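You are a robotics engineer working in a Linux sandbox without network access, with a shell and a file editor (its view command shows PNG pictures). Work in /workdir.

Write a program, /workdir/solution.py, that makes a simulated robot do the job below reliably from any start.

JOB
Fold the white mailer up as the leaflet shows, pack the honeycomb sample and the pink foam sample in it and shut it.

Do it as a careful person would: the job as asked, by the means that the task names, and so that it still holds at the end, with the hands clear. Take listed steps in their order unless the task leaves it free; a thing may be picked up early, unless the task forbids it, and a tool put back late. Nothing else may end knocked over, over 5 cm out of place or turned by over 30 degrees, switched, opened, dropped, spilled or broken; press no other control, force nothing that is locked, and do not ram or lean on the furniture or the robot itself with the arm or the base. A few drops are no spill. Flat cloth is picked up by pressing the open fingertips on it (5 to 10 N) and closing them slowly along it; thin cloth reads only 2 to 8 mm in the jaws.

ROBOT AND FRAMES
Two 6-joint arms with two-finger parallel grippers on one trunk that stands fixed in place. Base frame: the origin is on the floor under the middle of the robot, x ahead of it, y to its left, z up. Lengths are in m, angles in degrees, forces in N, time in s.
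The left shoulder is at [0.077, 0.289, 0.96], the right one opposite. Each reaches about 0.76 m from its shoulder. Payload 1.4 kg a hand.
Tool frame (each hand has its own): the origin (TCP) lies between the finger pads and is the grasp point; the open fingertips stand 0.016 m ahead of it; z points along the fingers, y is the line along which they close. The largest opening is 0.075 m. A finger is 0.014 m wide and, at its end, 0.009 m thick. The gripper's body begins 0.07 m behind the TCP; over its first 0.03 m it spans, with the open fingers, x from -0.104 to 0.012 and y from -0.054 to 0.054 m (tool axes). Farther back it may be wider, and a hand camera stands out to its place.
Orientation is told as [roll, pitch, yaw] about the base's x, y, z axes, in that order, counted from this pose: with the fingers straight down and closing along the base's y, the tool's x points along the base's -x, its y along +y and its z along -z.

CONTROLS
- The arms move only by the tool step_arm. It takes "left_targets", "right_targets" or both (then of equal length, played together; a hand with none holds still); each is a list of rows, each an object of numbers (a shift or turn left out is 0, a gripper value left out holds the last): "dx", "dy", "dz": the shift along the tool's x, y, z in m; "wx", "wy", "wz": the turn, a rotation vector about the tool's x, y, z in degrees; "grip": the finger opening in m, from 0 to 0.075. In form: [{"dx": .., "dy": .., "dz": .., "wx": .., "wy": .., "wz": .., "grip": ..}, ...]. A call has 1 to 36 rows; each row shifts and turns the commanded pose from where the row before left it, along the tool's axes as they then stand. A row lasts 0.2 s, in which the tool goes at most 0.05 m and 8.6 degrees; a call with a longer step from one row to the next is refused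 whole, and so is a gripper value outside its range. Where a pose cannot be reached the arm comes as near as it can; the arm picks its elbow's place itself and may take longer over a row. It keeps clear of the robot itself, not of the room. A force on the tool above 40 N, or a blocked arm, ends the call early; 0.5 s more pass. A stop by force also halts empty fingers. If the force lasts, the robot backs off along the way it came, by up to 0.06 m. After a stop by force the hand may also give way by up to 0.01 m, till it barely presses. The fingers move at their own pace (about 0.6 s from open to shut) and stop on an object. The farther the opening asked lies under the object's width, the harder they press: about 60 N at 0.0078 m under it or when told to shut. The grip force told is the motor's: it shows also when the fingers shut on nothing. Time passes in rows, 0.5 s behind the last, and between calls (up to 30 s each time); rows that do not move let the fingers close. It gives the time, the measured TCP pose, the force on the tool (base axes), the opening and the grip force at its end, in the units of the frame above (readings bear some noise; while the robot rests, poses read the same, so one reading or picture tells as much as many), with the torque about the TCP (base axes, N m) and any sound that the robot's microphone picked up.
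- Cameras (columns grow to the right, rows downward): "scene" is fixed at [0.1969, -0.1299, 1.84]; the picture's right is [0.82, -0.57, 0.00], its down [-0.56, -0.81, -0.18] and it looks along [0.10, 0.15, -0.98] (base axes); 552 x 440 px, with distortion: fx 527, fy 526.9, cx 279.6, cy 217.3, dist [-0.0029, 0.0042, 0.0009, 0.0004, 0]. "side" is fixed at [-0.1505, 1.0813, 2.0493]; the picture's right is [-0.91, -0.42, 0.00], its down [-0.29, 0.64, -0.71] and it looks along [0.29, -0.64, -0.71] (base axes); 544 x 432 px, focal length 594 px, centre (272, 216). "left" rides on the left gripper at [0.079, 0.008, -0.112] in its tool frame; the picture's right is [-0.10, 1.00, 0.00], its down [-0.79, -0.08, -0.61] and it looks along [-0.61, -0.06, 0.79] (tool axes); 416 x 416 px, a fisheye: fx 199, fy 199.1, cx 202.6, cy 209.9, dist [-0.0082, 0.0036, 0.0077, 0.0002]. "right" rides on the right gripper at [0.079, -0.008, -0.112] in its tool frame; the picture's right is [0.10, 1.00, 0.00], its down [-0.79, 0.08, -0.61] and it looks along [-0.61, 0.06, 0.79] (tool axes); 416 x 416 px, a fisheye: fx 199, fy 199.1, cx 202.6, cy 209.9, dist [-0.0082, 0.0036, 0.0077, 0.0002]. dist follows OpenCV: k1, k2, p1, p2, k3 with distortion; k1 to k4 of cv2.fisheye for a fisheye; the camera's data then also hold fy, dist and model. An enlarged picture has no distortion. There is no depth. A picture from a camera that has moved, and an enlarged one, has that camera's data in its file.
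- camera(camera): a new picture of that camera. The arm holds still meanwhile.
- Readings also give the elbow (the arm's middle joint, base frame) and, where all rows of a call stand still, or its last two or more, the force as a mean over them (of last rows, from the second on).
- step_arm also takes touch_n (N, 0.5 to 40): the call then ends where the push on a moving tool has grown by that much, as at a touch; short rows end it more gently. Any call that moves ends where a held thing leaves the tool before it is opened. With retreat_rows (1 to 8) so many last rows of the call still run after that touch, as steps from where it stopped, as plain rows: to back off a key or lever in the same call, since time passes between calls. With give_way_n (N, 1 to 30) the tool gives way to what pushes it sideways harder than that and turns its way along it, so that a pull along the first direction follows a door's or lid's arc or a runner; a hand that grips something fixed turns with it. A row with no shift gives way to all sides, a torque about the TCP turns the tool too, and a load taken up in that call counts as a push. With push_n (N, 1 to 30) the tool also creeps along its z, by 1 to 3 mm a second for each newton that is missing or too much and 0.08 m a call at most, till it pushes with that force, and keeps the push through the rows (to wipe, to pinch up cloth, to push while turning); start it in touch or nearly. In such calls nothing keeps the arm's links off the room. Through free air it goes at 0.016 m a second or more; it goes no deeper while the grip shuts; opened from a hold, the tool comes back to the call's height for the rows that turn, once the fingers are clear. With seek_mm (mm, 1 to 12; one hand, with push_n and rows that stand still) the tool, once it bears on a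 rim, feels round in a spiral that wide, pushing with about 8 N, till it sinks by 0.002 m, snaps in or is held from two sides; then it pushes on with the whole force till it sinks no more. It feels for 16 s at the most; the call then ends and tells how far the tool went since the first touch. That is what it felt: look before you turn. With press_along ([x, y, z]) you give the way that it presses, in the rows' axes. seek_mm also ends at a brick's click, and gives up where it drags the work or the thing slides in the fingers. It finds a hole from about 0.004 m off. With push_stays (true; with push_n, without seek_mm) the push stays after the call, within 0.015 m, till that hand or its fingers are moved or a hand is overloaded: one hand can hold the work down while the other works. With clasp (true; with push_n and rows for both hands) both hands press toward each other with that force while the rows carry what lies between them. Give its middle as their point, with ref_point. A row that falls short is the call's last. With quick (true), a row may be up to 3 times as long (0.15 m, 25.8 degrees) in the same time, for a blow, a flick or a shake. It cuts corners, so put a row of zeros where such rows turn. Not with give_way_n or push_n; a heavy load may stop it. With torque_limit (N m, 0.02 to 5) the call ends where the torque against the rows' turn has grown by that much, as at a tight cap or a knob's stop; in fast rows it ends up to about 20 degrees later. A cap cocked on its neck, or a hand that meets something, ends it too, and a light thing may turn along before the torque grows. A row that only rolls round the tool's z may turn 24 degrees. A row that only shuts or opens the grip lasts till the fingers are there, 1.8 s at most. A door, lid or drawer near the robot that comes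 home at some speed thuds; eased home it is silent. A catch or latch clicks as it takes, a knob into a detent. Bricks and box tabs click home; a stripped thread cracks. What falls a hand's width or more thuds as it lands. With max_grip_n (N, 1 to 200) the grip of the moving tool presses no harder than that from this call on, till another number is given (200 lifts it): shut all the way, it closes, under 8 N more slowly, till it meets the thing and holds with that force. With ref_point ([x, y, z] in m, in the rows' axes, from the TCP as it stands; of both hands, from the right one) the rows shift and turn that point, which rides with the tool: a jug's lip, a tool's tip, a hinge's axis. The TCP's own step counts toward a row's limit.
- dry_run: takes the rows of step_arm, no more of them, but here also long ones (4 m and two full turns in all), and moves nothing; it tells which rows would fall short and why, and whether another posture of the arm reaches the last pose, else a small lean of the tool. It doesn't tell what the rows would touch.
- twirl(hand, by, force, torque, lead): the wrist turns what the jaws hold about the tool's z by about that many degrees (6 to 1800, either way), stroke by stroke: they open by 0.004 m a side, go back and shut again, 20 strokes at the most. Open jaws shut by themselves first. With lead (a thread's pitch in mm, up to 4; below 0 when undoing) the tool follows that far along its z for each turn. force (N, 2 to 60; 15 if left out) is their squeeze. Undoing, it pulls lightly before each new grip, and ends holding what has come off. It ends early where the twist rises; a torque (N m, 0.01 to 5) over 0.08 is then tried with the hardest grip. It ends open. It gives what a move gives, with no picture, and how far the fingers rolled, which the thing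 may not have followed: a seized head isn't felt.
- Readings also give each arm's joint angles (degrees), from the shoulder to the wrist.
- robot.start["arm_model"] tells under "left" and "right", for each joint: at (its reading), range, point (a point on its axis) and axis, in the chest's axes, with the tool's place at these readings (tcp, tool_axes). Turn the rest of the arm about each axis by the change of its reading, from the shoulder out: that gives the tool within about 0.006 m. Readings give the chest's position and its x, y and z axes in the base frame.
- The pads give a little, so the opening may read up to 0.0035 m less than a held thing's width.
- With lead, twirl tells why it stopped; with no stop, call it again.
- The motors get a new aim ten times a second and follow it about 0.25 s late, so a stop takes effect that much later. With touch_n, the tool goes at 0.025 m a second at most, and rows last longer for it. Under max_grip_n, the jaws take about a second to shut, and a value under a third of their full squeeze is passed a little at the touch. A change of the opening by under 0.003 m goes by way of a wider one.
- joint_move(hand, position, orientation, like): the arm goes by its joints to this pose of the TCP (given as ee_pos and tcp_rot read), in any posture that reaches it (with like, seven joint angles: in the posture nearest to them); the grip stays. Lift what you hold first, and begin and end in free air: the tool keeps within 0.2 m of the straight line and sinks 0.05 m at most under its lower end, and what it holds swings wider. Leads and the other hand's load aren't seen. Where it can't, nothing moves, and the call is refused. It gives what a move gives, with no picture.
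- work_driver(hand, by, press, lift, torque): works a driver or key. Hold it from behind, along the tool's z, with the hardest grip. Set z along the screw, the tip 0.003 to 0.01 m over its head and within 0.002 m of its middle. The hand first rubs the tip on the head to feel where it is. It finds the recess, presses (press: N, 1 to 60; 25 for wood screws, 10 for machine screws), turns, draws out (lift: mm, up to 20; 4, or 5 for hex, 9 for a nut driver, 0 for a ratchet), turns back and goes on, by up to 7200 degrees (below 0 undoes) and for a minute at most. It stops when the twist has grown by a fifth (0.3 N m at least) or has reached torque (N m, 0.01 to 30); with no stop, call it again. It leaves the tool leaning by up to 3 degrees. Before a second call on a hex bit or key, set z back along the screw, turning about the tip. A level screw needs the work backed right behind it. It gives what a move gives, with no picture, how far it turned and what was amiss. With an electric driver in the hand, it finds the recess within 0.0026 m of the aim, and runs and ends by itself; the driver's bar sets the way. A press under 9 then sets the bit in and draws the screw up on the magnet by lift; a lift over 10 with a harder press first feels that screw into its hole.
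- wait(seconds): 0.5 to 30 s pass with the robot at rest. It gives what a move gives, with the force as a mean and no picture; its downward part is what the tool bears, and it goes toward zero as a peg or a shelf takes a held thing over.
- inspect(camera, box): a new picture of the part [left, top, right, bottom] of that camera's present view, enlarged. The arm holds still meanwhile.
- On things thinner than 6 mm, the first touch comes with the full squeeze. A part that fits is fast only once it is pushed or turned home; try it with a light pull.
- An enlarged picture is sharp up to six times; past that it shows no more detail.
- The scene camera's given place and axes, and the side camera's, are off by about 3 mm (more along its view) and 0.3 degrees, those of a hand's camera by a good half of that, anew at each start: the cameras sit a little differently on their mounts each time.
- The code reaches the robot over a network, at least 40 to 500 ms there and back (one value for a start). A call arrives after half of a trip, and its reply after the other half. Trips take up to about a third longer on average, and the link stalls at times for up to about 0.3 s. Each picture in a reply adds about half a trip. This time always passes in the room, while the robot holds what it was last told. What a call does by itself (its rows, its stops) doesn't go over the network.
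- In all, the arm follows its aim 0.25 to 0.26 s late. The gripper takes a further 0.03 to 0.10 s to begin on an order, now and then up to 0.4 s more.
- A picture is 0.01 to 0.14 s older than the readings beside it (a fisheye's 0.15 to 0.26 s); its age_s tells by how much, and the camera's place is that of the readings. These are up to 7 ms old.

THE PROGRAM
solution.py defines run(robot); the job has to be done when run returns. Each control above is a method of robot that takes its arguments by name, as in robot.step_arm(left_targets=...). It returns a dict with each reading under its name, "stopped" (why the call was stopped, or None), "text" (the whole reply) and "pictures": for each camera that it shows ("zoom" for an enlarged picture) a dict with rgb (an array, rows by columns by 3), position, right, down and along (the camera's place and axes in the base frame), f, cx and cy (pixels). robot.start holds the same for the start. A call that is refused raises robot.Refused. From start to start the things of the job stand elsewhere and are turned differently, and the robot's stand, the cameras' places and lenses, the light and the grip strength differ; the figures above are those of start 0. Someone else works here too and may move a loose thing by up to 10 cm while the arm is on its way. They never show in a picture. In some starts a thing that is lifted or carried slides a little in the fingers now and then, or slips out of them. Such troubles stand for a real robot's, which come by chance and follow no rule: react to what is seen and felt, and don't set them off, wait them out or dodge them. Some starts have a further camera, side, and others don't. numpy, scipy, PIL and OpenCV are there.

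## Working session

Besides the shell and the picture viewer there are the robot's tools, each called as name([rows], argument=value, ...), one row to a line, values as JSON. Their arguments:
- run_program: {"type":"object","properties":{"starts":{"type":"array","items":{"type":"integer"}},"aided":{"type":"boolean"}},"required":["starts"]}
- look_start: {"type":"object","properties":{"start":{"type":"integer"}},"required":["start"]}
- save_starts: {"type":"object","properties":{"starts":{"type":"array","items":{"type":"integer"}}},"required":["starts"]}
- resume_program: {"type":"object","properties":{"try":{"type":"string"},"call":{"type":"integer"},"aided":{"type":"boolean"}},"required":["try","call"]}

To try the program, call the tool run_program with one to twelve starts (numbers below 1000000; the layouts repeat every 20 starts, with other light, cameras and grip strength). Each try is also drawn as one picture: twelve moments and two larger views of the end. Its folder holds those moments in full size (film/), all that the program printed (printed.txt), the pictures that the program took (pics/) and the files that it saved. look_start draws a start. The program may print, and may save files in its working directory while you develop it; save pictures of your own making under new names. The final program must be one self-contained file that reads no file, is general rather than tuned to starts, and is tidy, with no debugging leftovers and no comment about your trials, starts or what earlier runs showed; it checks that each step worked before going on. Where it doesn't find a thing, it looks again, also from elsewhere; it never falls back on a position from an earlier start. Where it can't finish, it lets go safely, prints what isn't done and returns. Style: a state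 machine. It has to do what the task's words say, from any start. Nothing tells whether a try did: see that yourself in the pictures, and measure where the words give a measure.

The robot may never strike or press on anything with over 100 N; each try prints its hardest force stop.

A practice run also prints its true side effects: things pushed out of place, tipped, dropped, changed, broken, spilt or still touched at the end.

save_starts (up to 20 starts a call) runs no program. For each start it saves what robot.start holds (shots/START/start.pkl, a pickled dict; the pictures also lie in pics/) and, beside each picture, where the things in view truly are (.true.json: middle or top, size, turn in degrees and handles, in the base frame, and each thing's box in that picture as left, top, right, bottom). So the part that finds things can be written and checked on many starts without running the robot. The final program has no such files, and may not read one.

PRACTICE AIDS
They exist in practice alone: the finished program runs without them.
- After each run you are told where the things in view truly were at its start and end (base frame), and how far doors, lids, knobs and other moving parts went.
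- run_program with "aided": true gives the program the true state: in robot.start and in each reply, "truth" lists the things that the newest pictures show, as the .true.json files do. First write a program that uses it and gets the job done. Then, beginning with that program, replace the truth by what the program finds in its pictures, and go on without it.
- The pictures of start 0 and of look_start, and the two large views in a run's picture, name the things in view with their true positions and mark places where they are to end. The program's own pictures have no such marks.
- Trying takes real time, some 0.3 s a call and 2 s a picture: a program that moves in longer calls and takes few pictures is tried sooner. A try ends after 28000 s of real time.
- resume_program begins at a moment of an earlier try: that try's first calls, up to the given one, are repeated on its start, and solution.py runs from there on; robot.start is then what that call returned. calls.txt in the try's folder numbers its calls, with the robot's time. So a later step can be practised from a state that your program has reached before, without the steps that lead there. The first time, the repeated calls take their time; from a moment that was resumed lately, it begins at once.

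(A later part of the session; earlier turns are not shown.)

run_program(starts=[2], aided=true)

```text
start 2: the program ran to its end; ended at 3 s after 6 calls; force stops 0; side effects: none; picture: runs/002_start2/film.png
truly, at the start (base frame, m): white mailer middle [0.472, 0.02, 0.741], turned -71.0 degrees; honeycomb sample middle [0.426, -0.273, 0.749], turned -38.0 degrees; white mailer inside top [0.475, 0.022, 0.743], turned -71.0 degrees; pink foam sample middle [0.578, -0.295, 0.748], turned -157.0 degrees; white mailer left inner wall middle [0.408, 0.202, 0.741], turned to -0.0 degrees (shut 90.0, open 0.0); white mailer left wall top middle [0.418, 0.172, 0.741], turned to -0.0 degrees (shut 90.0, open 0.0); white mailer left outer wall middle [0.429, 0.141, 0.741], turned to -0.0 degrees (shut 90.0, open 0.0); white mailer left back ear middle [0.508, 0.158, 0.741], turned to 0.0 degrees (shut 90.0, open 0.0); white mailer left front ear middle [0.358, 0.105, 0.741], turned to -0.0 degrees (shut 90.0, open 0.0); white mailer left lid wing middle [0.587, 0.176, 0.741], turned to 0.0 degrees (shut 90.0, open 0.0)
truly, at the end (base frame, m): white mailer middle [0.472, 0.02, 0.741], turned -71.0 degrees; honeycomb sample middle [0.426, -0.273, 0.749], turned -38.0 degrees; white mailer inside top [0.475, 0.022, 0.743], turned -71.0 degrees; pink foam sample middle [0.578, -0.295, 0.748], turned -157.0 degrees; white mailer left inner wall middle [0.408, 0.202, 0.741], turned to -0.0 degrees (shut 90.0, open 0.0); white mailer left wall top middle [0.418, 0.172, 0.741], turned to -0.0 degrees (shut 90.0, open 0.0); white mailer left outer wall middle [0.429, 0.141, 0.741], turned to -0.0 degrees (shut 90.0, open 0.0); white mailer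 left back ear middle [0.508, 0.158, 0.741], turned to 0.0 degrees (shut 90.0, open 0.0); white mailer left front ear middle [0.358, 0.105, 0.741], turned to -0.0 degrees (shut 90.0, open 0.0); white mailer left lid wing middle [0.587, 0.176, 0.741], turned to 0.0 degrees (shut 90.0, open 0.0)
truly, parts that move: white mailer left inner wall turns from 90 (shut) to 0 (open) degrees: -0 at the start, -0 to -0 on the way, -0 at the end; white mailer left wall top turns from 90 (shut) to 0 (open) degrees: -0 at the start, -0 to -0 on the way, -0 at the end; white mailer left outer wall turns from 90 (shut) to 0 (open) degrees: -0 at the start, -0 to -0 on the way, -0 at the end; white mailer left back ear turns from 90 (shut) to 0 (open) degrees: 0 at the start, 0 to 0 on the way, 0 at the end; white mailer left front ear turns from 90 (shut) to 0 (open) degrees: -0 at the start, -0 to -0 on the way, -0 at the end; white mailer left lid wing turns from 90 (shut) to 0 (open) degrees: 0 at the start, 0 to 0 on the way, 0 at the end
['Refused', 'start']
1.90 times; it has an f, cx and cy of its own
{'position': array([ 0.2289, -0.1082,  1.8753]), 'right': array([-0.4343, -0.9008,  0.    ]), 'down': array([-0.8759,  0.4223, -0.2333]), 'along': array([ 0.2102, -0.1013, -0.9724]), 'f': 1037.8, 'cx': 532.1, 'cy': 429.8, 'age_s': 0.124} (443, 552, 3)
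[{'name': 'white mailer', 'centre': [0.472, 0.02, 0.741], 'size': [0.196, 0.103, 0.003], 'yaw': -71.0, 'tilt': 0, 'foot_top_z': [0.74, 0.743]}, {'name': 'honeycomb sample', 'centre': [0.426, -0.273, 0.749], 'size': [0.1, 0.054, 0.018], 'yaw': -38.0, 'tilt': 0, 'foot_top_z': [0.74, 0.758]}, {'name': 'white mailer inside', 'top': [0.475, 0.022, 0.743], 'size': [0.152, 0.076], 'yaw': -71.0}, {'name': 'pink foam sample', 'centre': [0.578, -0.295, 0.748], 'size': [0.1, 0.054, 0.017], 'yaw': -157.0, 'tilt': 0, 'foot_top_z': [0.74, 0.757]}, {'name': 'white mailer left inner wall', 'centre': [0.408, 0.202, 0.741], 'handles': [[0.401, 0.223, 0.741]], 'moves': 'turns', 'axis': [0.94, 0.33, 0.0], 'pivot': [0.417, 0.175, 0.741], 'now': -0.0, 'shut_open': [90.0, 0.0]}, {'name': 'white mailer left wall top', 'centre': [0.418, 0.172, 0.741], 'moves': 'turns', 'axis': [0.94, 0.33, 0.0], 'pivot': [0.42, 0.169, 0.741], 'now': -0.0, 'shut_open': [90.0, 0.0]}, {'name': 'white mailer left outer wall', 'centre': [0.429, 0.141, 0.741], 'moves': 'turns', 'axis': [0.94, 0.33, 0.0], 'pivot': [0.439, 0.113, 0.741], 'now': -0.0, 'shut_open': [90.0, 0.0]}, {'name': 'white mailer left back ear', 'centre': [0.508, 0.158, 0.741], 'handles': [[0.499, 0.172, 0.741]], 'moves': 'turns', 'axis': [0.94, 0.33, 0.0], 'pivot': [0.517, 0.137, 0.741], 'now': 0.0, 'shut_open': [90.0, 0.0]}, {'name': 'white mailer left front ear', 'centre': [0.358, 0.105, 0.741], 'handles': [[0.356, 0.122, 0.741]], 'moves': 'turns', 'axis': [0.94, 0.33, 0.0], 'pivot': [0.363, 0.083, 0.741], 'now': -0.0, 'shut_open': [90.0, 0.0]}, {'name': 'white mailer left lid wing', 'centre': [0.587, 0.176, 0.741], 'handles': [[0.59, 0.199, 0.741]], 'moves': 'turns', 'axis': [0.94, 0.33, 0.0], 'pivot': [0.593, 0.155, 0.741], 'now': 0.0, 'shut_open':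 [90.0, 0.0]}]
```

```bash
cd /workdir; ls -R runs/002_start2; cat runs/002_start2/calls.txt; python3 -c "
from PIL import Image
import glob
fs=sorted(glob.glob('runs/002_start2/pics/*zoom*.png'))
print(fs)
W=Image.new('RGB',(552*3,560*2))
for i,f in enumerate(fs):
    im=Image.open(f); print(im.size); W.paste(im,((i%3)*552,(i//3)*560))
W.save('v/a.png')
"
```

```text
runs/002_start2:
calls.txt
film
film.png
pics
printed.txt
solution.py

runs/002_start2/film:
00_0s.png
01_0s.png
02_0s.png
03_0s.png
04_0s.png
05_0s.png
06_3s.png
07_3s.png
08_3s.png
09_3s.png
10_3s.png
11_3s.png

runs/002_start2/pics:
000_left.json
000_left.png
000_right.json
000_right.png
000_scene.json
000_scene.png
000_side.json
000_side.png
001_zoom.json
001_zoom.png
002_zoom.json
002_zoom.png
003_zoom.json
003_zoom.png
004_zoom.json
004_zoom.png
005_zoom.json
005_zoom.png
006_zoom.json
006_zoom.png
1 0.2 s inspect
2 0.7 s inspect
3 1.1 s inspect
4 1.6 s inspect
5 2.0 s inspect
6 2.5 s inspect
['runs/002_start2/pics/001_zoom.png', 'runs/002_start2/pics/002_zoom.png', 'runs/002_start2/pics/003_zoom.png', 'runs/002_start2/pics/004_zoom.png', 'runs/002_start2/pics/005_zoom.png', 'runs/002_start2/pics/006_zoom.png']
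(552, 443)
(552, 443)
(552, 443)
(552, 443)
(552, 443)
(552, 443)
```

View /workdir/v/a.png

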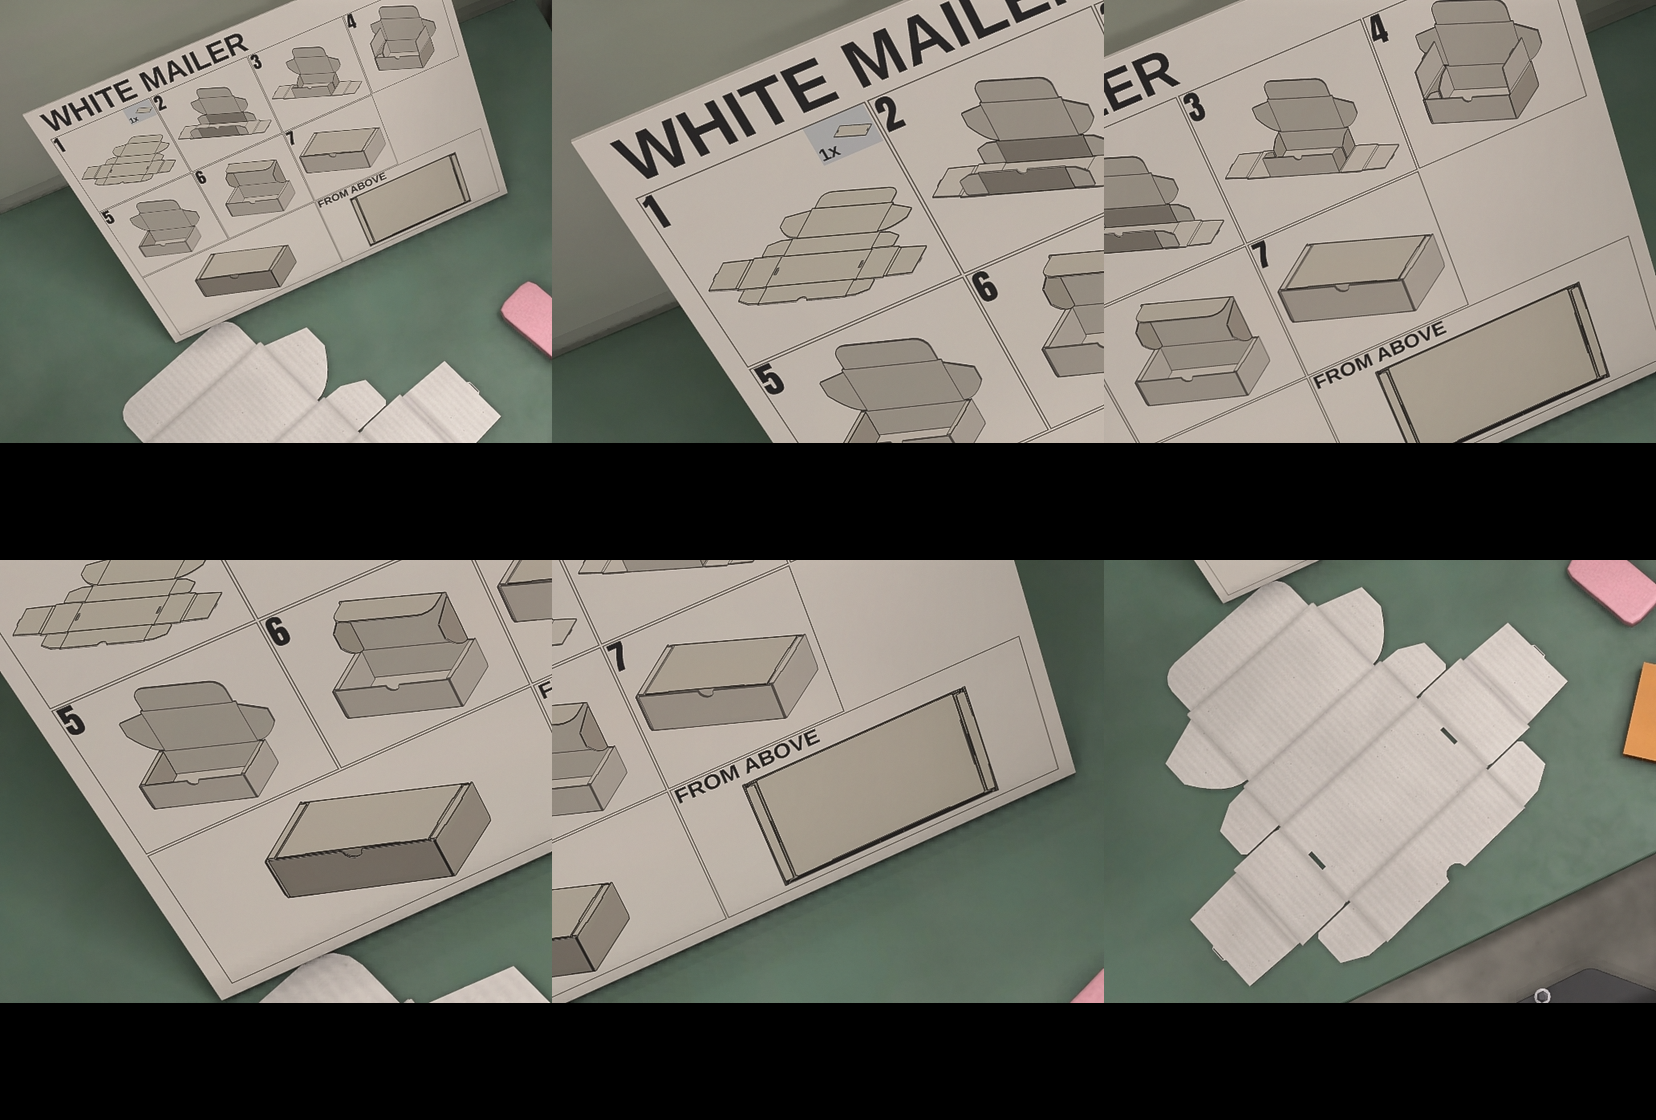

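```bash
cd /workdir
cat > solution.py <<'E'
import numpy as np
def run(robot):
    for x in (50,125,200):
        for y in (150,205,260,315):
            robot.inspect(camera='scene',box=[x,y,x+92,y+73])
    robot.camera(camera='scene')
E
python3 - <<'E'
import json,glob,numpy as np
rows={}
for i in range(20):
    T={}
    for f in glob.glob(f'/workdir/shots/{i}/pics/*.true.json'):
        for t in json.load(open(f))['things']: T[t['name']]=t
    m=T['white mailer']; c=np.array(m['centre']); a=np.radians(m['yaw'])
    U=np.array([np.cos(a),np.sin(a),0]); V=np.array([-np.sin(a),np.cos(a),0])
    for n,t in T.items():
        for k in ('centre','pivot','handles','top'):
            if k in t and 'mailer' in n:
                p=np.array(t[k]).reshape(-1,3)[0]-c
                rows.setdefault((n,k),[]).append([p@U,p@V])
        if n in('glue pot','rubber stamp'): print(i,t)
for k in sorted(rows): print(k,np.round(np.mean(rows[k],0)*1000,1),len(rows[k]))
E
```

```text
9 {'name': 'glue pot', 'centre': [0.546, -0.5, 1.009], 'size': [0.11, 0.107, 0.09], 'yaw': 90.0, 'tilt': 0, 'foot_top_z': [0.964, 1.054]}
9 {'name': 'rubber stamp', 'centre': [0.496, -0.68, 1.003], 'size': [0.062, 0.031, 0.078], 'yaw': -90.0, 'tilt': 0, 'foot_top_z': [0.964, 1.042]}
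17 {'name': 'glue pot', 'centre': [0.596, -0.55, 1.009], 'size': [0.11, 0.107, 0.09], 'yaw': 90.0, 'tilt': 0, 'foot_top_z': [0.964, 1.054]}
('white mailer', 'centre') [0. 0.] 20
('white mailer back wall', 'centre') [-0.2 81.2] 18
('white mailer back wall', 'pivot') [-0.1 51.5] 18
('white mailer front wall', 'centre') [ -0.  -80.8] 16
('white mailer front wall', 'pivot') [  0.1 -51.5] 16
('white mailer inside', 'top') [-0.  4.] 20
('white mailer left back ear', 'centre') [-117.6   79.3] 20
('white mailer left back ear', 'handles') [-134.6   75.5] 20
('white mailer left back ear', 'pivot') [-95.1  81.7] 20
('white mailer left front ear', 'centre') [-117.3  -79.7] 17
('white mailer left front ear', 'handles') [-134.3  -76. ] 17
('white mailer left front ear', 'pivot') [-94.8 -82. ] 17
('white mailer left inner wall', 'centre') [-192.9   -0.3] 12
('white mailer left inner wall', 'handles') [-214.3   -0.4] 12
('white mailer left inner wall', 'pivot') [-164.1   -0.3] 12
('white mailer left lid wing', 'centre') [-109.1  160.4] 9
('white mailer left lid wing', 'handles') [-129.4  170.6] 9
('white mailer left lid wing', 'pivot') [-87.5 158.6] 9
('white mailer left outer wall', 'centre') [-128.    -0.3] 20
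('white mailer left outer wall', 'pivot') [-98.3  -0.3] 20
('white mailer left wall top', 'centre') [-160.9   -0.4] 18
('white mailer left wall top', 'pivot') [-157.1   -0.3] 18
('white mailer lid', 'centre') [ -0.4 160.6] 13
('white mailer lid', 'pivot') [ -0.3 110.4] 13
('white mailer right back ear', 'centre') [117.2  79.9] 18
('white mailer right back ear', 'handles') [134.2  76.2] 18
('white mailer right back ear', 'pivot') [94.7 82.1] 18
('white mailer right front ear', 'centre') [117.5 -79.3] 14
('white mailer right front ear', 'handles') [134.5 -75.5] 14
('white mailer right front ear', 'pivot') [ 94.9 -81.7] 14
('white mailer right inner wall', 'centre') [192.8   0.2] 11
('white mailer right inner wall', 'handles') [214.1   0. ] 11
('white mailer right inner wall', 'pivot') [1.64e+02 1.00e-01] 11
('white mailer right lid wing', 'centre') [108.1 160.8] 7
('white mailer right lid wing', 'handles') [128.6 171. ] 7
('white mailer right lid wing', 'pivot') [ 86.8 159. ] 7
('white mailer right outer wall', 'centre') [128.    0.3] 15
('white mailer right outer wall', 'pivot') [98.4  0.2] 15
('white mailer right wall top', 'centre') [160.8   0.2] 13
('white mailer right wall top', 'pivot') [1.573e+02 1.000e-01] 13
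('white mailer tuck flap', 'centre') [ -0.9 236. ] 4
('white mailer tuck flap', 'handles') [ -0.8 253.9] 4
('white mailer tuck flap', 'pivot') [ -0.8 209.9] 4
```

run_program(starts=[2])

```text
start 2: the program ran to its end; ended at 6 s after 13 calls; force stops 0; side effects: none; picture: runs/003_start2/film.png
truly, at the start (base frame, m): white mailer middle [0.472, 0.02, 0.741], turned -71.0 degrees; honeycomb sample middle [0.426, -0.273, 0.749], turned -38.0 degrees; white mailer inside top [0.475, 0.022, 0.743], turned -71.0 degrees; pink foam sample middle [0.578, -0.295, 0.748], turned -157.0 degrees; white mailer left inner wall middle [0.408, 0.202, 0.741], turned to -0.0 degrees (shut 90.0, open 0.0); white mailer left wall top middle [0.418, 0.172, 0.741], turned to -0.0 degrees (shut 90.0, open 0.0); white mailer left outer wall middle [0.429, 0.141, 0.741], turned to -0.0 degrees (shut 90.0, open 0.0); white mailer left back ear middle [0.508, 0.158, 0.741], turned to 0.0 degrees (shut 90.0, open 0.0); white mailer left front ear middle [0.358, 0.105, 0.741], turned to -0.0 degrees (shut 90.0, open 0.0); white mailer left lid wing middle [0.587, 0.176, 0.741], turned to 0.0 degrees (shut 90.0, open 0.0)
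truly, at the end (base frame, m): white mailer middle [0.472, 0.02, 0.741], turned -71.0 degrees; honeycomb sample middle [0.426, -0.273, 0.749], turned -38.0 degrees; white mailer inside top [0.475, 0.022, 0.743], turned -71.0 degrees; pink foam sample middle [0.578, -0.295, 0.748], turned -157.0 degrees; white mailer left inner wall middle [0.408, 0.202, 0.741], turned to -0.0 degrees (shut 90.0, open 0.0); white mailer left wall top middle [0.418, 0.172, 0.741], turned to -0.0 degrees (shut 90.0, open 0.0); white mailer left outer wall middle [0.429, 0.141, 0.741], turned to -0.0 degrees (shut 90.0, open 0.0); white mailer left back ear middle [0.508, 0.158, 0.741], turned to 0.0 degrees (shut 90.0, open 0.0); white mailer left front ear middle [0.358, 0.105, 0.741], turned to -0.0 degrees (shut 90.0, open 0.0); white mailer left lid wing middle [0.587, 0.176, 0.741], turned to 0.0 degrees (shut 90.0, open 0.0)
truly, parts that move: white mailer left inner wall turns from 90 (shut) to 0 (open) degrees: -0 at the start, -0 to -0 on the way, -0 at the end; white mailer left wall top turns from 90 (shut) to 0 (open) degrees: -0 at the start, -0 to -0 on the way, -0 at the end; white mailer left outer wall turns from 90 (shut) to 0 (open) degrees: -0 at the start, -0 to -0 on the way, -0 at the end; white mailer left back ear turns from 90 (shut) to 0 (open) degrees: 0 at the start, 0 to 0 on the way, 0 at the end; white mailer left front ear turns from 90 (shut) to 0 (open) degrees: -0 at the start, -0 to -0 on the way, -0 at the end; white mailer left lid wing turns from 90 (shut) to 0 (open) degrees: 0 at the start, 0 to 0 on the way, 0 at the end
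```

```bash
cd /workdir; cat > rect.py <<'E'
import json,glob,numpy as np,cv2
a=np.radians(-71); c=np.array([0.472,0.02,0.743])
U=np.array([np.cos(a),np.sin(a),0]); V=np.array([-np.sin(a),np.cos(a),0])
S=3 # px/mm
us=(np.arange(480*S)/S-240)/1000; vs=(280-np.arange(410*S)/S)/1000
P=c+us[None,:,None]*U+vs[:,None,None]*V
out=np.zeros(P.shape,np.float32); wt=np.zeros(P.shape[:2],np.float32)
for f in sorted(glob.glob('runs/003_start2/pics/*zoom.json')):
    d=json.load(open(f)); im=cv2.imread(f[:-4]+'png')
    q=P-np.array(d['position']); z=q@d['along']
    x=(q@d['right']/z*d['f']+d['cx']).astype(np.float32); y=(q@d['down']/z*d['f']+d['cy']).astype(np.float32)
    w=np.clip(np.minimum(np.minimum(x,im.shape[1]-1-x),np.minimum(y,im.shape[0]-1-y)),0,None)**2
    out+=cv2.remap(im,x,y,cv2.INTER_CUBIC)*w[...,None]; wt+=w
out=(out/np.maximum(wt,1e-6)[...,None]).astype(np.uint8)
cv2.imwrite('v/blank.png',out)
E
python3 rect.py
```

```text
(no output)
```

View /workdir/v/blank.png

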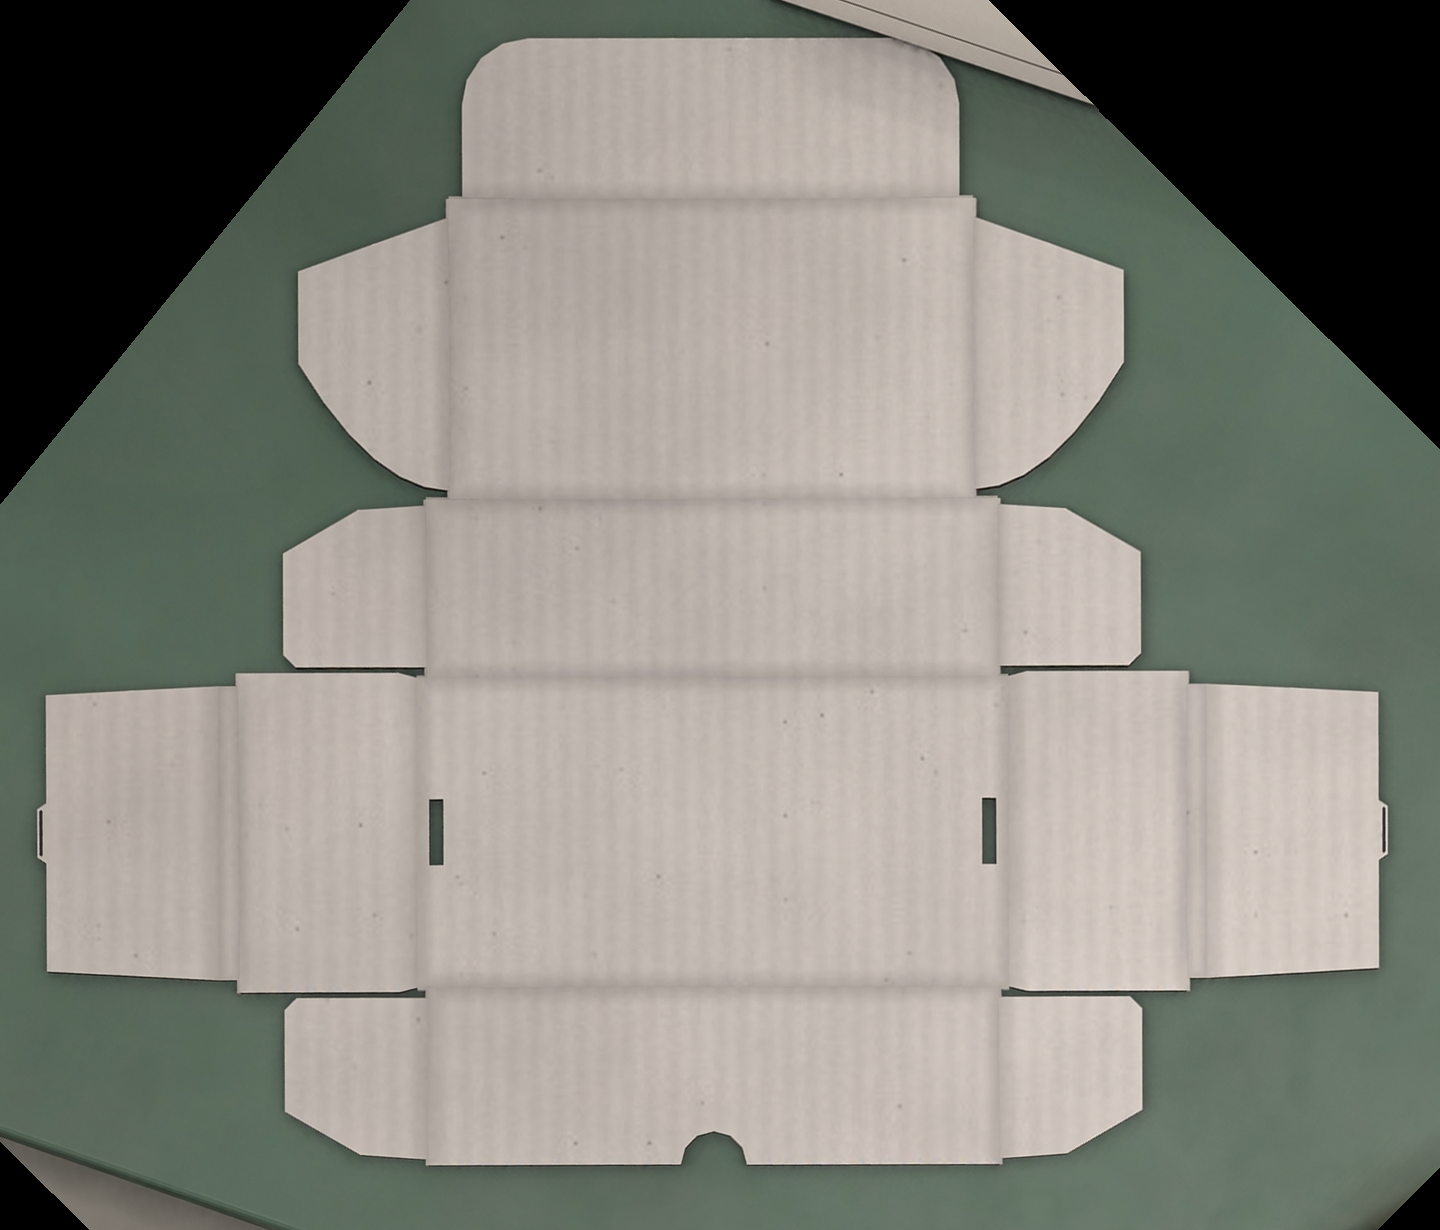

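```bash
cd /workdir
cat > lib0.py <<'E'
import numpy as np, pickle, cv2
from scipy.spatial.transform import Rotation as Rot, Slerp
np.set_printoptions(precision=4,suppress=True,linewidth=200)
R0=np.diag([-1.,1,-1])
def rpy2R(a): return Rot.from_euler('xyz',a,degrees=True).as_matrix()@R0
def R2rpy(R): return Rot.from_matrix(R@R0).as_euler('xyz',degrees=True)
def rv(v): return Rot.from_rotvec(np.radians(v)).as_matrix()
class Bot:
    def __init__(s,robot):
        s.r=robot; s.last=robot.start; s.log=[]
        s.cmd={h:s.pose(h) for h in('left','right')}
    def pose(s,h): return np.array(s.last[h+'_ee_pos']),rpy2R(s.last[h+'_tcp_rot'])
    def rows(s,h,way,vmax,wmax):
        p,R=s.cmd[h]; out=[]
        for w in way:
            p1=np.array(w[0],float); R1=w[1]; g=w[2] if len(w)>2 else None
            dr=Rot.from_matrix(R.T@R1).as_rotvec()
            n=max(1,int(np.ceil(max(np.linalg.norm(p1-p)/vmax,np.degrees(np.linalg.norm(dr))/wmax))))
            pa,Ra=p,R
            for i in range(1,n+1):
                pn=pa+(p1-pa)*i/n; Rn=Ra@Rot.from_rotvec(dr*i/n).as_matrix()
                d=R.T@(pn-p); w_=np.degrees(dr/n)
                row=dict(dx=d[0],dy=d[1],dz=d[2],wx=w_[0],wy=w_[1],wz=w_[2])
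                if g is not None: row['grip']=g
                out.append({k:float(v) for k,v in row.items()}); p,R=pn,Rn
        s.cmd[h]=(p,R); return out
    def go(s,left=None,right=None,v=0.03,w=8,**kw):
        rr={h:s.rows(h,x,v,w) for h,x in(('left',left),('right',right)) if x}
        n=max(len(x) for x in rr.values())
        for h in rr: rr[h]+= [{}]*(n-len(rr[h]))
        for i in range(0,n,36):
            s.last=s.r.step_arm(**{h+'_targets':x[i:i+36] for h,x in rr.items()},**kw)
            if s.last['stopped']: print('STOP',s.last['stopped']); break
        return s.last
    def show(s,h,tag=''):
        p,R=s.pose(h); pc,Rc=s.cmd[h]
        print(tag,h,'p',p,'rpy',R2rpy(R).round(1),'err mm',((p-pc)*1000).round(1),'deg',np.degrees(Rot.from_matrix(R@Rc.T).as_rotvec()).round(1),'F',s.last[h+'_wrist_force'],'g',s.last[h+'_grip_width'],'q',s.last[h+'_joint angles'])
    def zoom(s,cam,P,half):
        c=s.r.start['pictures'][cam]; q=np.array(P)-c['position']; z=q@c['along']
        x=q@c['right']/z*c['f']+c['cx']; y=q@c['down']/z*c['f']+c['cy']; a=half/z*c['f']; H,W=c['rgb'].shape[:2]
        return s.r.inspect(camera=cam,box=[int(max(0,x-a)),int(max(0,y-a*.8)),int(min(W,x+a)),int(min(H,y+a*.8))])
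E
cat > e.py <<'E'
def run(robot):
    b=Bot(robot); b.show('left')
    r=robot.step_arm(left_targets=[{}]); print(r['text']); print(list(r), list(r['pictures']))
    for i in range(3):
        b.last=robot.step_arm(left_targets=[{}]); b.show('left','still')
    for p,a,g in [((.42,.15,.86),(0,0,0),.075),((.42,.15,.86),(0,0,-60),.075),((.42,.15,.86),(0,0,-60),0),((.42,.1,.84),(-40,0,0),0),((.42,.1,.84),(0,-40,0),0),((.45,.05,.84),(0,0,0),0)]:
        b.go(left=[(p,rpy2R(a),g)]); b.show('left')
        b.last=robot.step_arm(left_targets=[{}]); b.show('left','still')
        b.zoom('side',np.array(p)+[0,0,.05],.13); b.zoom('scene',np.array(p)+[0,0,.05],.15); robot.camera(camera='left')
    for d in (1,1,1,1,1,-1,-1,-1,-1,-1):
        p,R=b.cmd['left']; b.go(left=[(p+[0.002*d,0,0],R)]); b.show('left','x')
    for d in (1,1,1,1,1,-1,-1,-1,-1,-1):
        p,R=b.cmd['left']; b.go(left=[(p+[0,0,0.002*d],R)]); b.show('left','z')
    for d in (1,1,1,1,1,-1,-1,-1,-1,-1):
        p,R=b.cmd['left']; b.go(left=[(p+[0,0.002*d,0],R)]); b.show('left','y')
E
cat lib0.py e.py > solution.py
cat > sheet.py <<'E'
import sys,glob
from PIL import Image, ImageDraw
def sheet(fs,cols,w,out='v/a.png'):
    ims=[Image.open(f).convert('RGB') for f in fs]
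    ims=[i.resize((w,int(i.height*w/i.width)),Image.LANCZOS) for i in ims]
    h=max(i.height for i in ims); W=Image.new('RGB',(w*cols,h*((len(ims)+cols-1)//cols)))
    for k,(i,f) in enumerate(zip(ims,fs)):
        ImageDraw.Draw(i).text((3,3),f.split('/')[-1][:-4],fill=(255,255,0)); W.paste(i,((k%cols)*w,(k//cols)*h))
    W.save(out)
if __name__=='__main__':
    run=sorted(glob.glob(f'runs/{sys.argv[1]}*'))[-1]; fs=sorted(glob.glob(run+'/'+sys.argv[2]))
    if len(sys.argv)>5: fs=eval('fs['+sys.argv[5]+']')
    sheet(fs,int(sys.argv[3]),int(sys.argv[4])); print(len(fs))
E
```

```text
(no output)
```

run_program(starts=[2], aided=true)

```text
start 2: the program ran to its end; ended at 64 s after 64 calls; force stops 0; side effects: none; picture: runs/004_start2/film.png
truly, at the start (base frame, m): white mailer middle [0.472, 0.02, 0.741], turned -71.0 degrees; honeycomb sample middle [0.426, -0.273, 0.749], turned -38.0 degrees; white mailer inside top [0.475, 0.022, 0.743], turned -71.0 degrees; pink foam sample middle [0.578, -0.295, 0.748], turned -157.0 degrees; white mailer left inner wall middle [0.408, 0.202, 0.741], turned to -0.0 degrees (shut 90.0, open 0.0); white mailer left wall top middle [0.418, 0.172, 0.741], turned to -0.0 degrees (shut 90.0, open 0.0); white mailer left outer wall middle [0.429, 0.141, 0.741], turned to -0.0 degrees (shut 90.0, open 0.0); white mailer left back ear middle [0.508, 0.158, 0.741], turned to 0.0 degrees (shut 90.0, open 0.0); white mailer left front ear middle [0.358, 0.105, 0.741], turned to -0.0 degrees (shut 90.0, open 0.0); white mailer left lid wing middle [0.587, 0.176, 0.741], turned to 0.0 degrees (shut 90.0, open 0.0)
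truly, at the end (base frame, m): white mailer middle [0.472, 0.02, 0.741], turned -71.0 degrees; honeycomb sample middle [0.426, -0.273, 0.749], turned -38.0 degrees; white mailer inside top [0.475, 0.022, 0.743], turned -71.0 degrees; pink foam sample middle [0.578, -0.295, 0.748], turned -157.0 degrees; white mailer front wall middle [0.395, -0.006, 0.741], turned to 0.0 degrees (shut 90.0, open 0.0); white mailer left outer wall middle [0.429, 0.141, 0.741], turned to -0.0 degrees (shut 90.0, open 0.0); white mailer back wall middle [0.548, 0.047, 0.741], turned to -0.0 degrees (shut 90.0, open 0.0); white mailer left front ear middle [0.358, 0.105, 0.741], turned to -0.0 degrees (shut 90.0, open 0.0); white mailer left back ear middle [0.508, 0.158, 0.741], turned to 0.0 degrees (shut 90.0, open 0.0); white mailer left wall top middle [0.418, 0.172, 0.741], turned to -0.0 degrees (shut 90.0, open 0.0); white mailer left inner wall middle [0.408, 0.202, 0.741], turned to -0.0 degrees (shut 90.0, open 0.0); white mailer right outer wall middle [0.514, -0.1, 0.741], turned to -0.0 degrees (shut 90.0, open 0.0); white mailer right front ear middle [0.435, -0.117, 0.741], turned to -0.0 degrees (shut 90.0, open 0.0); white mailer lid middle [0.623, 0.074, 0.741], turned to -0.0 degrees (shut 90.0, open 0.0); white mailer right back ear middle [0.586, -0.064, 0.741], turned to 0.0 degrees (shut 90.0, open 0.0); white mailer left lid wing middle [0.587, 0.176, 0.741], turned to 0.0 degrees (shut 90.0, open 0.0)
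truly, parts that move: white mailer left inner wall turns from 90 (shut) to 0 (open) degrees: -0 at the start, -0 to -0 on the way, -0 at the end; white mailer left wall top turns from 90 (shut) to 0 (open) degrees: -0 at the start, -0 to -0 on the way, -0 at the end; white mailer left outer wall turns from 90 (shut) to 0 (open) degrees: -0 at the start, -0 to -0 on the way, -0 at the end; white mailer left back ear turns from 90 (shut) to 0 (open) degrees: 0 at the start, 0 to 0 on the way, 0 at the end; white mailer left front ear turns from 90 (shut) to 0 (open) degrees: -0 at the start, -0 to -0 on the way, -0 at the end; white mailer left lid wing turns from 90 (shut) to 0 (open) degrees: 0 at the start, 0 to 0 on the way, 0 at the end; white mailer front wall turns from 90 (shut) to 0 (open) degrees: 0 at the start, 0 to 0 on the way, 0 at the end; white mailer back wall turns from 90 (shut) to 0 (open) degrees: -0 at the start, -0 to -0 on the way, -0 at the end
8323] rpy [ 1.7  1.6 -0.2] err mm [ -3.7   3.8 -15.7] deg [ 1.7  1.6 -0.2] F [0.1, -0.6, -2.6] g 0.0 q [30.0, 62.0, 0.0, 44.7, 75.5, 90.7, 29.8]
z left p [0.4477 0.0533 0.8332] rpy [ 1.5  1.3 -0.2] err mm [ -2.3   3.3 -12.8] deg [ 1.5  1.3 -0.2] F [-0.6, 0.4, -1.4] g 0.0 q [30.0, 62.0, 0.0, 44.3, 75.5, 90.7, 29.8]
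z left p [0.448  0.0535 0.8333] rpy [ 1.5  1.2 -0.1] err mm [ -2.    3.5 -10.7] deg [ 1.5  1.2 -0.1] F [1.3, -0.7, -1.0] g 0.0 q [29.9, 62.0, 0.0, 44.4, 75.4, 90.7, 29.8]
z left p [0.4482 0.0536 0.8333] rpy [ 1.4  1.2 -0.1] err mm [-1.8  3.6 -8.7] deg [ 1.4  1.2 -0.1] F [2.0, -1.4, -0.8] g 0.0 q [29.9, 61.9, 0.0, 44.5, 75.4, 90.7, 29.8]
z left p [0.4492 0.0532 0.8328] rpy [ 1.3  0.9 -0.1] err mm [-0.8  3.2 -7.2] deg [ 1.3  0.9 -0.1] F [4.7, -3.4, -0.6] g 0.0 q [29.9, 61.8, 0.0, 44.7, 74.9, 90.7, 29.8]
y left p [0.4479 0.0548 0.8305] rpy [1.5 1.3 0. ] err mm [-2.1  2.8 -9.5] deg [ 1.5  1.3 -0. ] F [7.0, -3.5, 0.6] g 0.0 q [29.8, 61.8, 0.0, 45.5, 74.6, 90.7, 29.8]
y left p [0.4474 0.0558 0.8287] rpy [1.5 1.4 0. ] err mm [ -2.6   1.8 -11.3] deg [ 1.5  1.4 -0. ] F [6.7, -3.3, 0.2] g 0.0 q [29.8, 61.7, 0.0, 46.0, 74.2, 90.7, 29.8]
y left p [0.4465 0.0563 0.8281] rpy [1.6 1.4 0. ] err mm [ -3.5   0.3 -11.9] deg [ 1.6  1.4 -0. ] F [6.5, -4.0, -0.4] g 0.0 q [29.7, 61.2, 0.0, 47.0, 73.7, 90.7, 29.8]
y left p [0.4468 0.0577 0.8276] rpy [1.6 1.4 0. ] err mm [ -3.2  -0.3 -12.4] deg [ 1.6  1.4 -0. ] F [7.3, -3.7, 0.3] g 0.0 q [29.6, 61.2, 0.0, 47.3, 73.5, 90.7, 29.6]
y left p [0.4459 0.0599 0.8277] rpy [1.6 1.5 0. ] err mm [ -4.1  -0.1 -12.3] deg [ 1.6  1.5 -0. ] F [6.4, -3.9, -0.6] g 0.0 q [29.4, 60.6, 0.0, 48.4, 73.0, 90.7, 29.4]
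y left p [0.4462 0.0597 0.8277] rpy [1.5 1.4 0. ] err mm [ -3.8   1.7 -12.3] deg [ 1.5  1.4 -0. ] F [4.0, -2.2, -1.9] g 0.0 q [29.4, 60.6, 0.0, 48.4, 73.0, 90.7, 29.4]
y left p [0.4461 0.0595 0.8278] rpy [1.5 1.4 0. ] err mm [ -3.9   3.5 -12.2] deg [ 1.5  1.4 -0. ] F [4.4, -2.7, -0.9] g 0.0 q [29.4, 60.6, 0.0, 48.4, 73.0, 90.6, 29.4]
y left p [0.4467 0.0579 0.8285] rpy [ 1.4  1.2 -0.1] err mm [ -3.3   3.9 -11.5] deg [ 1.4  1.2 -0.1] F [-0.4, 0.6, -1.6] g 0.0 q [29.5, 60.7, 0.0, 47.9, 73.2, 90.6, 29.4]
y left p [0.448  0.0568 0.8302] rpy [ 1.3  0.9 -0.2] err mm [-2.   4.8 -9.8] deg [ 1.3  0.9 -0.2] F [-3.0, 2.0, -1.7] g 0.0 q [29.6, 60.8, 0.0, 47.4, 73.3, 90.6, 29.4]
y left p [0.4507 0.0545 0.8338] rpy [ 0.9  0.3 -0.2] err mm [ 0.7  4.5 -6.2] deg [ 0.9  0.3 -0.2] F [-2.9, 1.4, -1.1] g 0.0 q [29.7, 60.9, 0.0, 46.3, 73.6, 90.6, 29.5]
```

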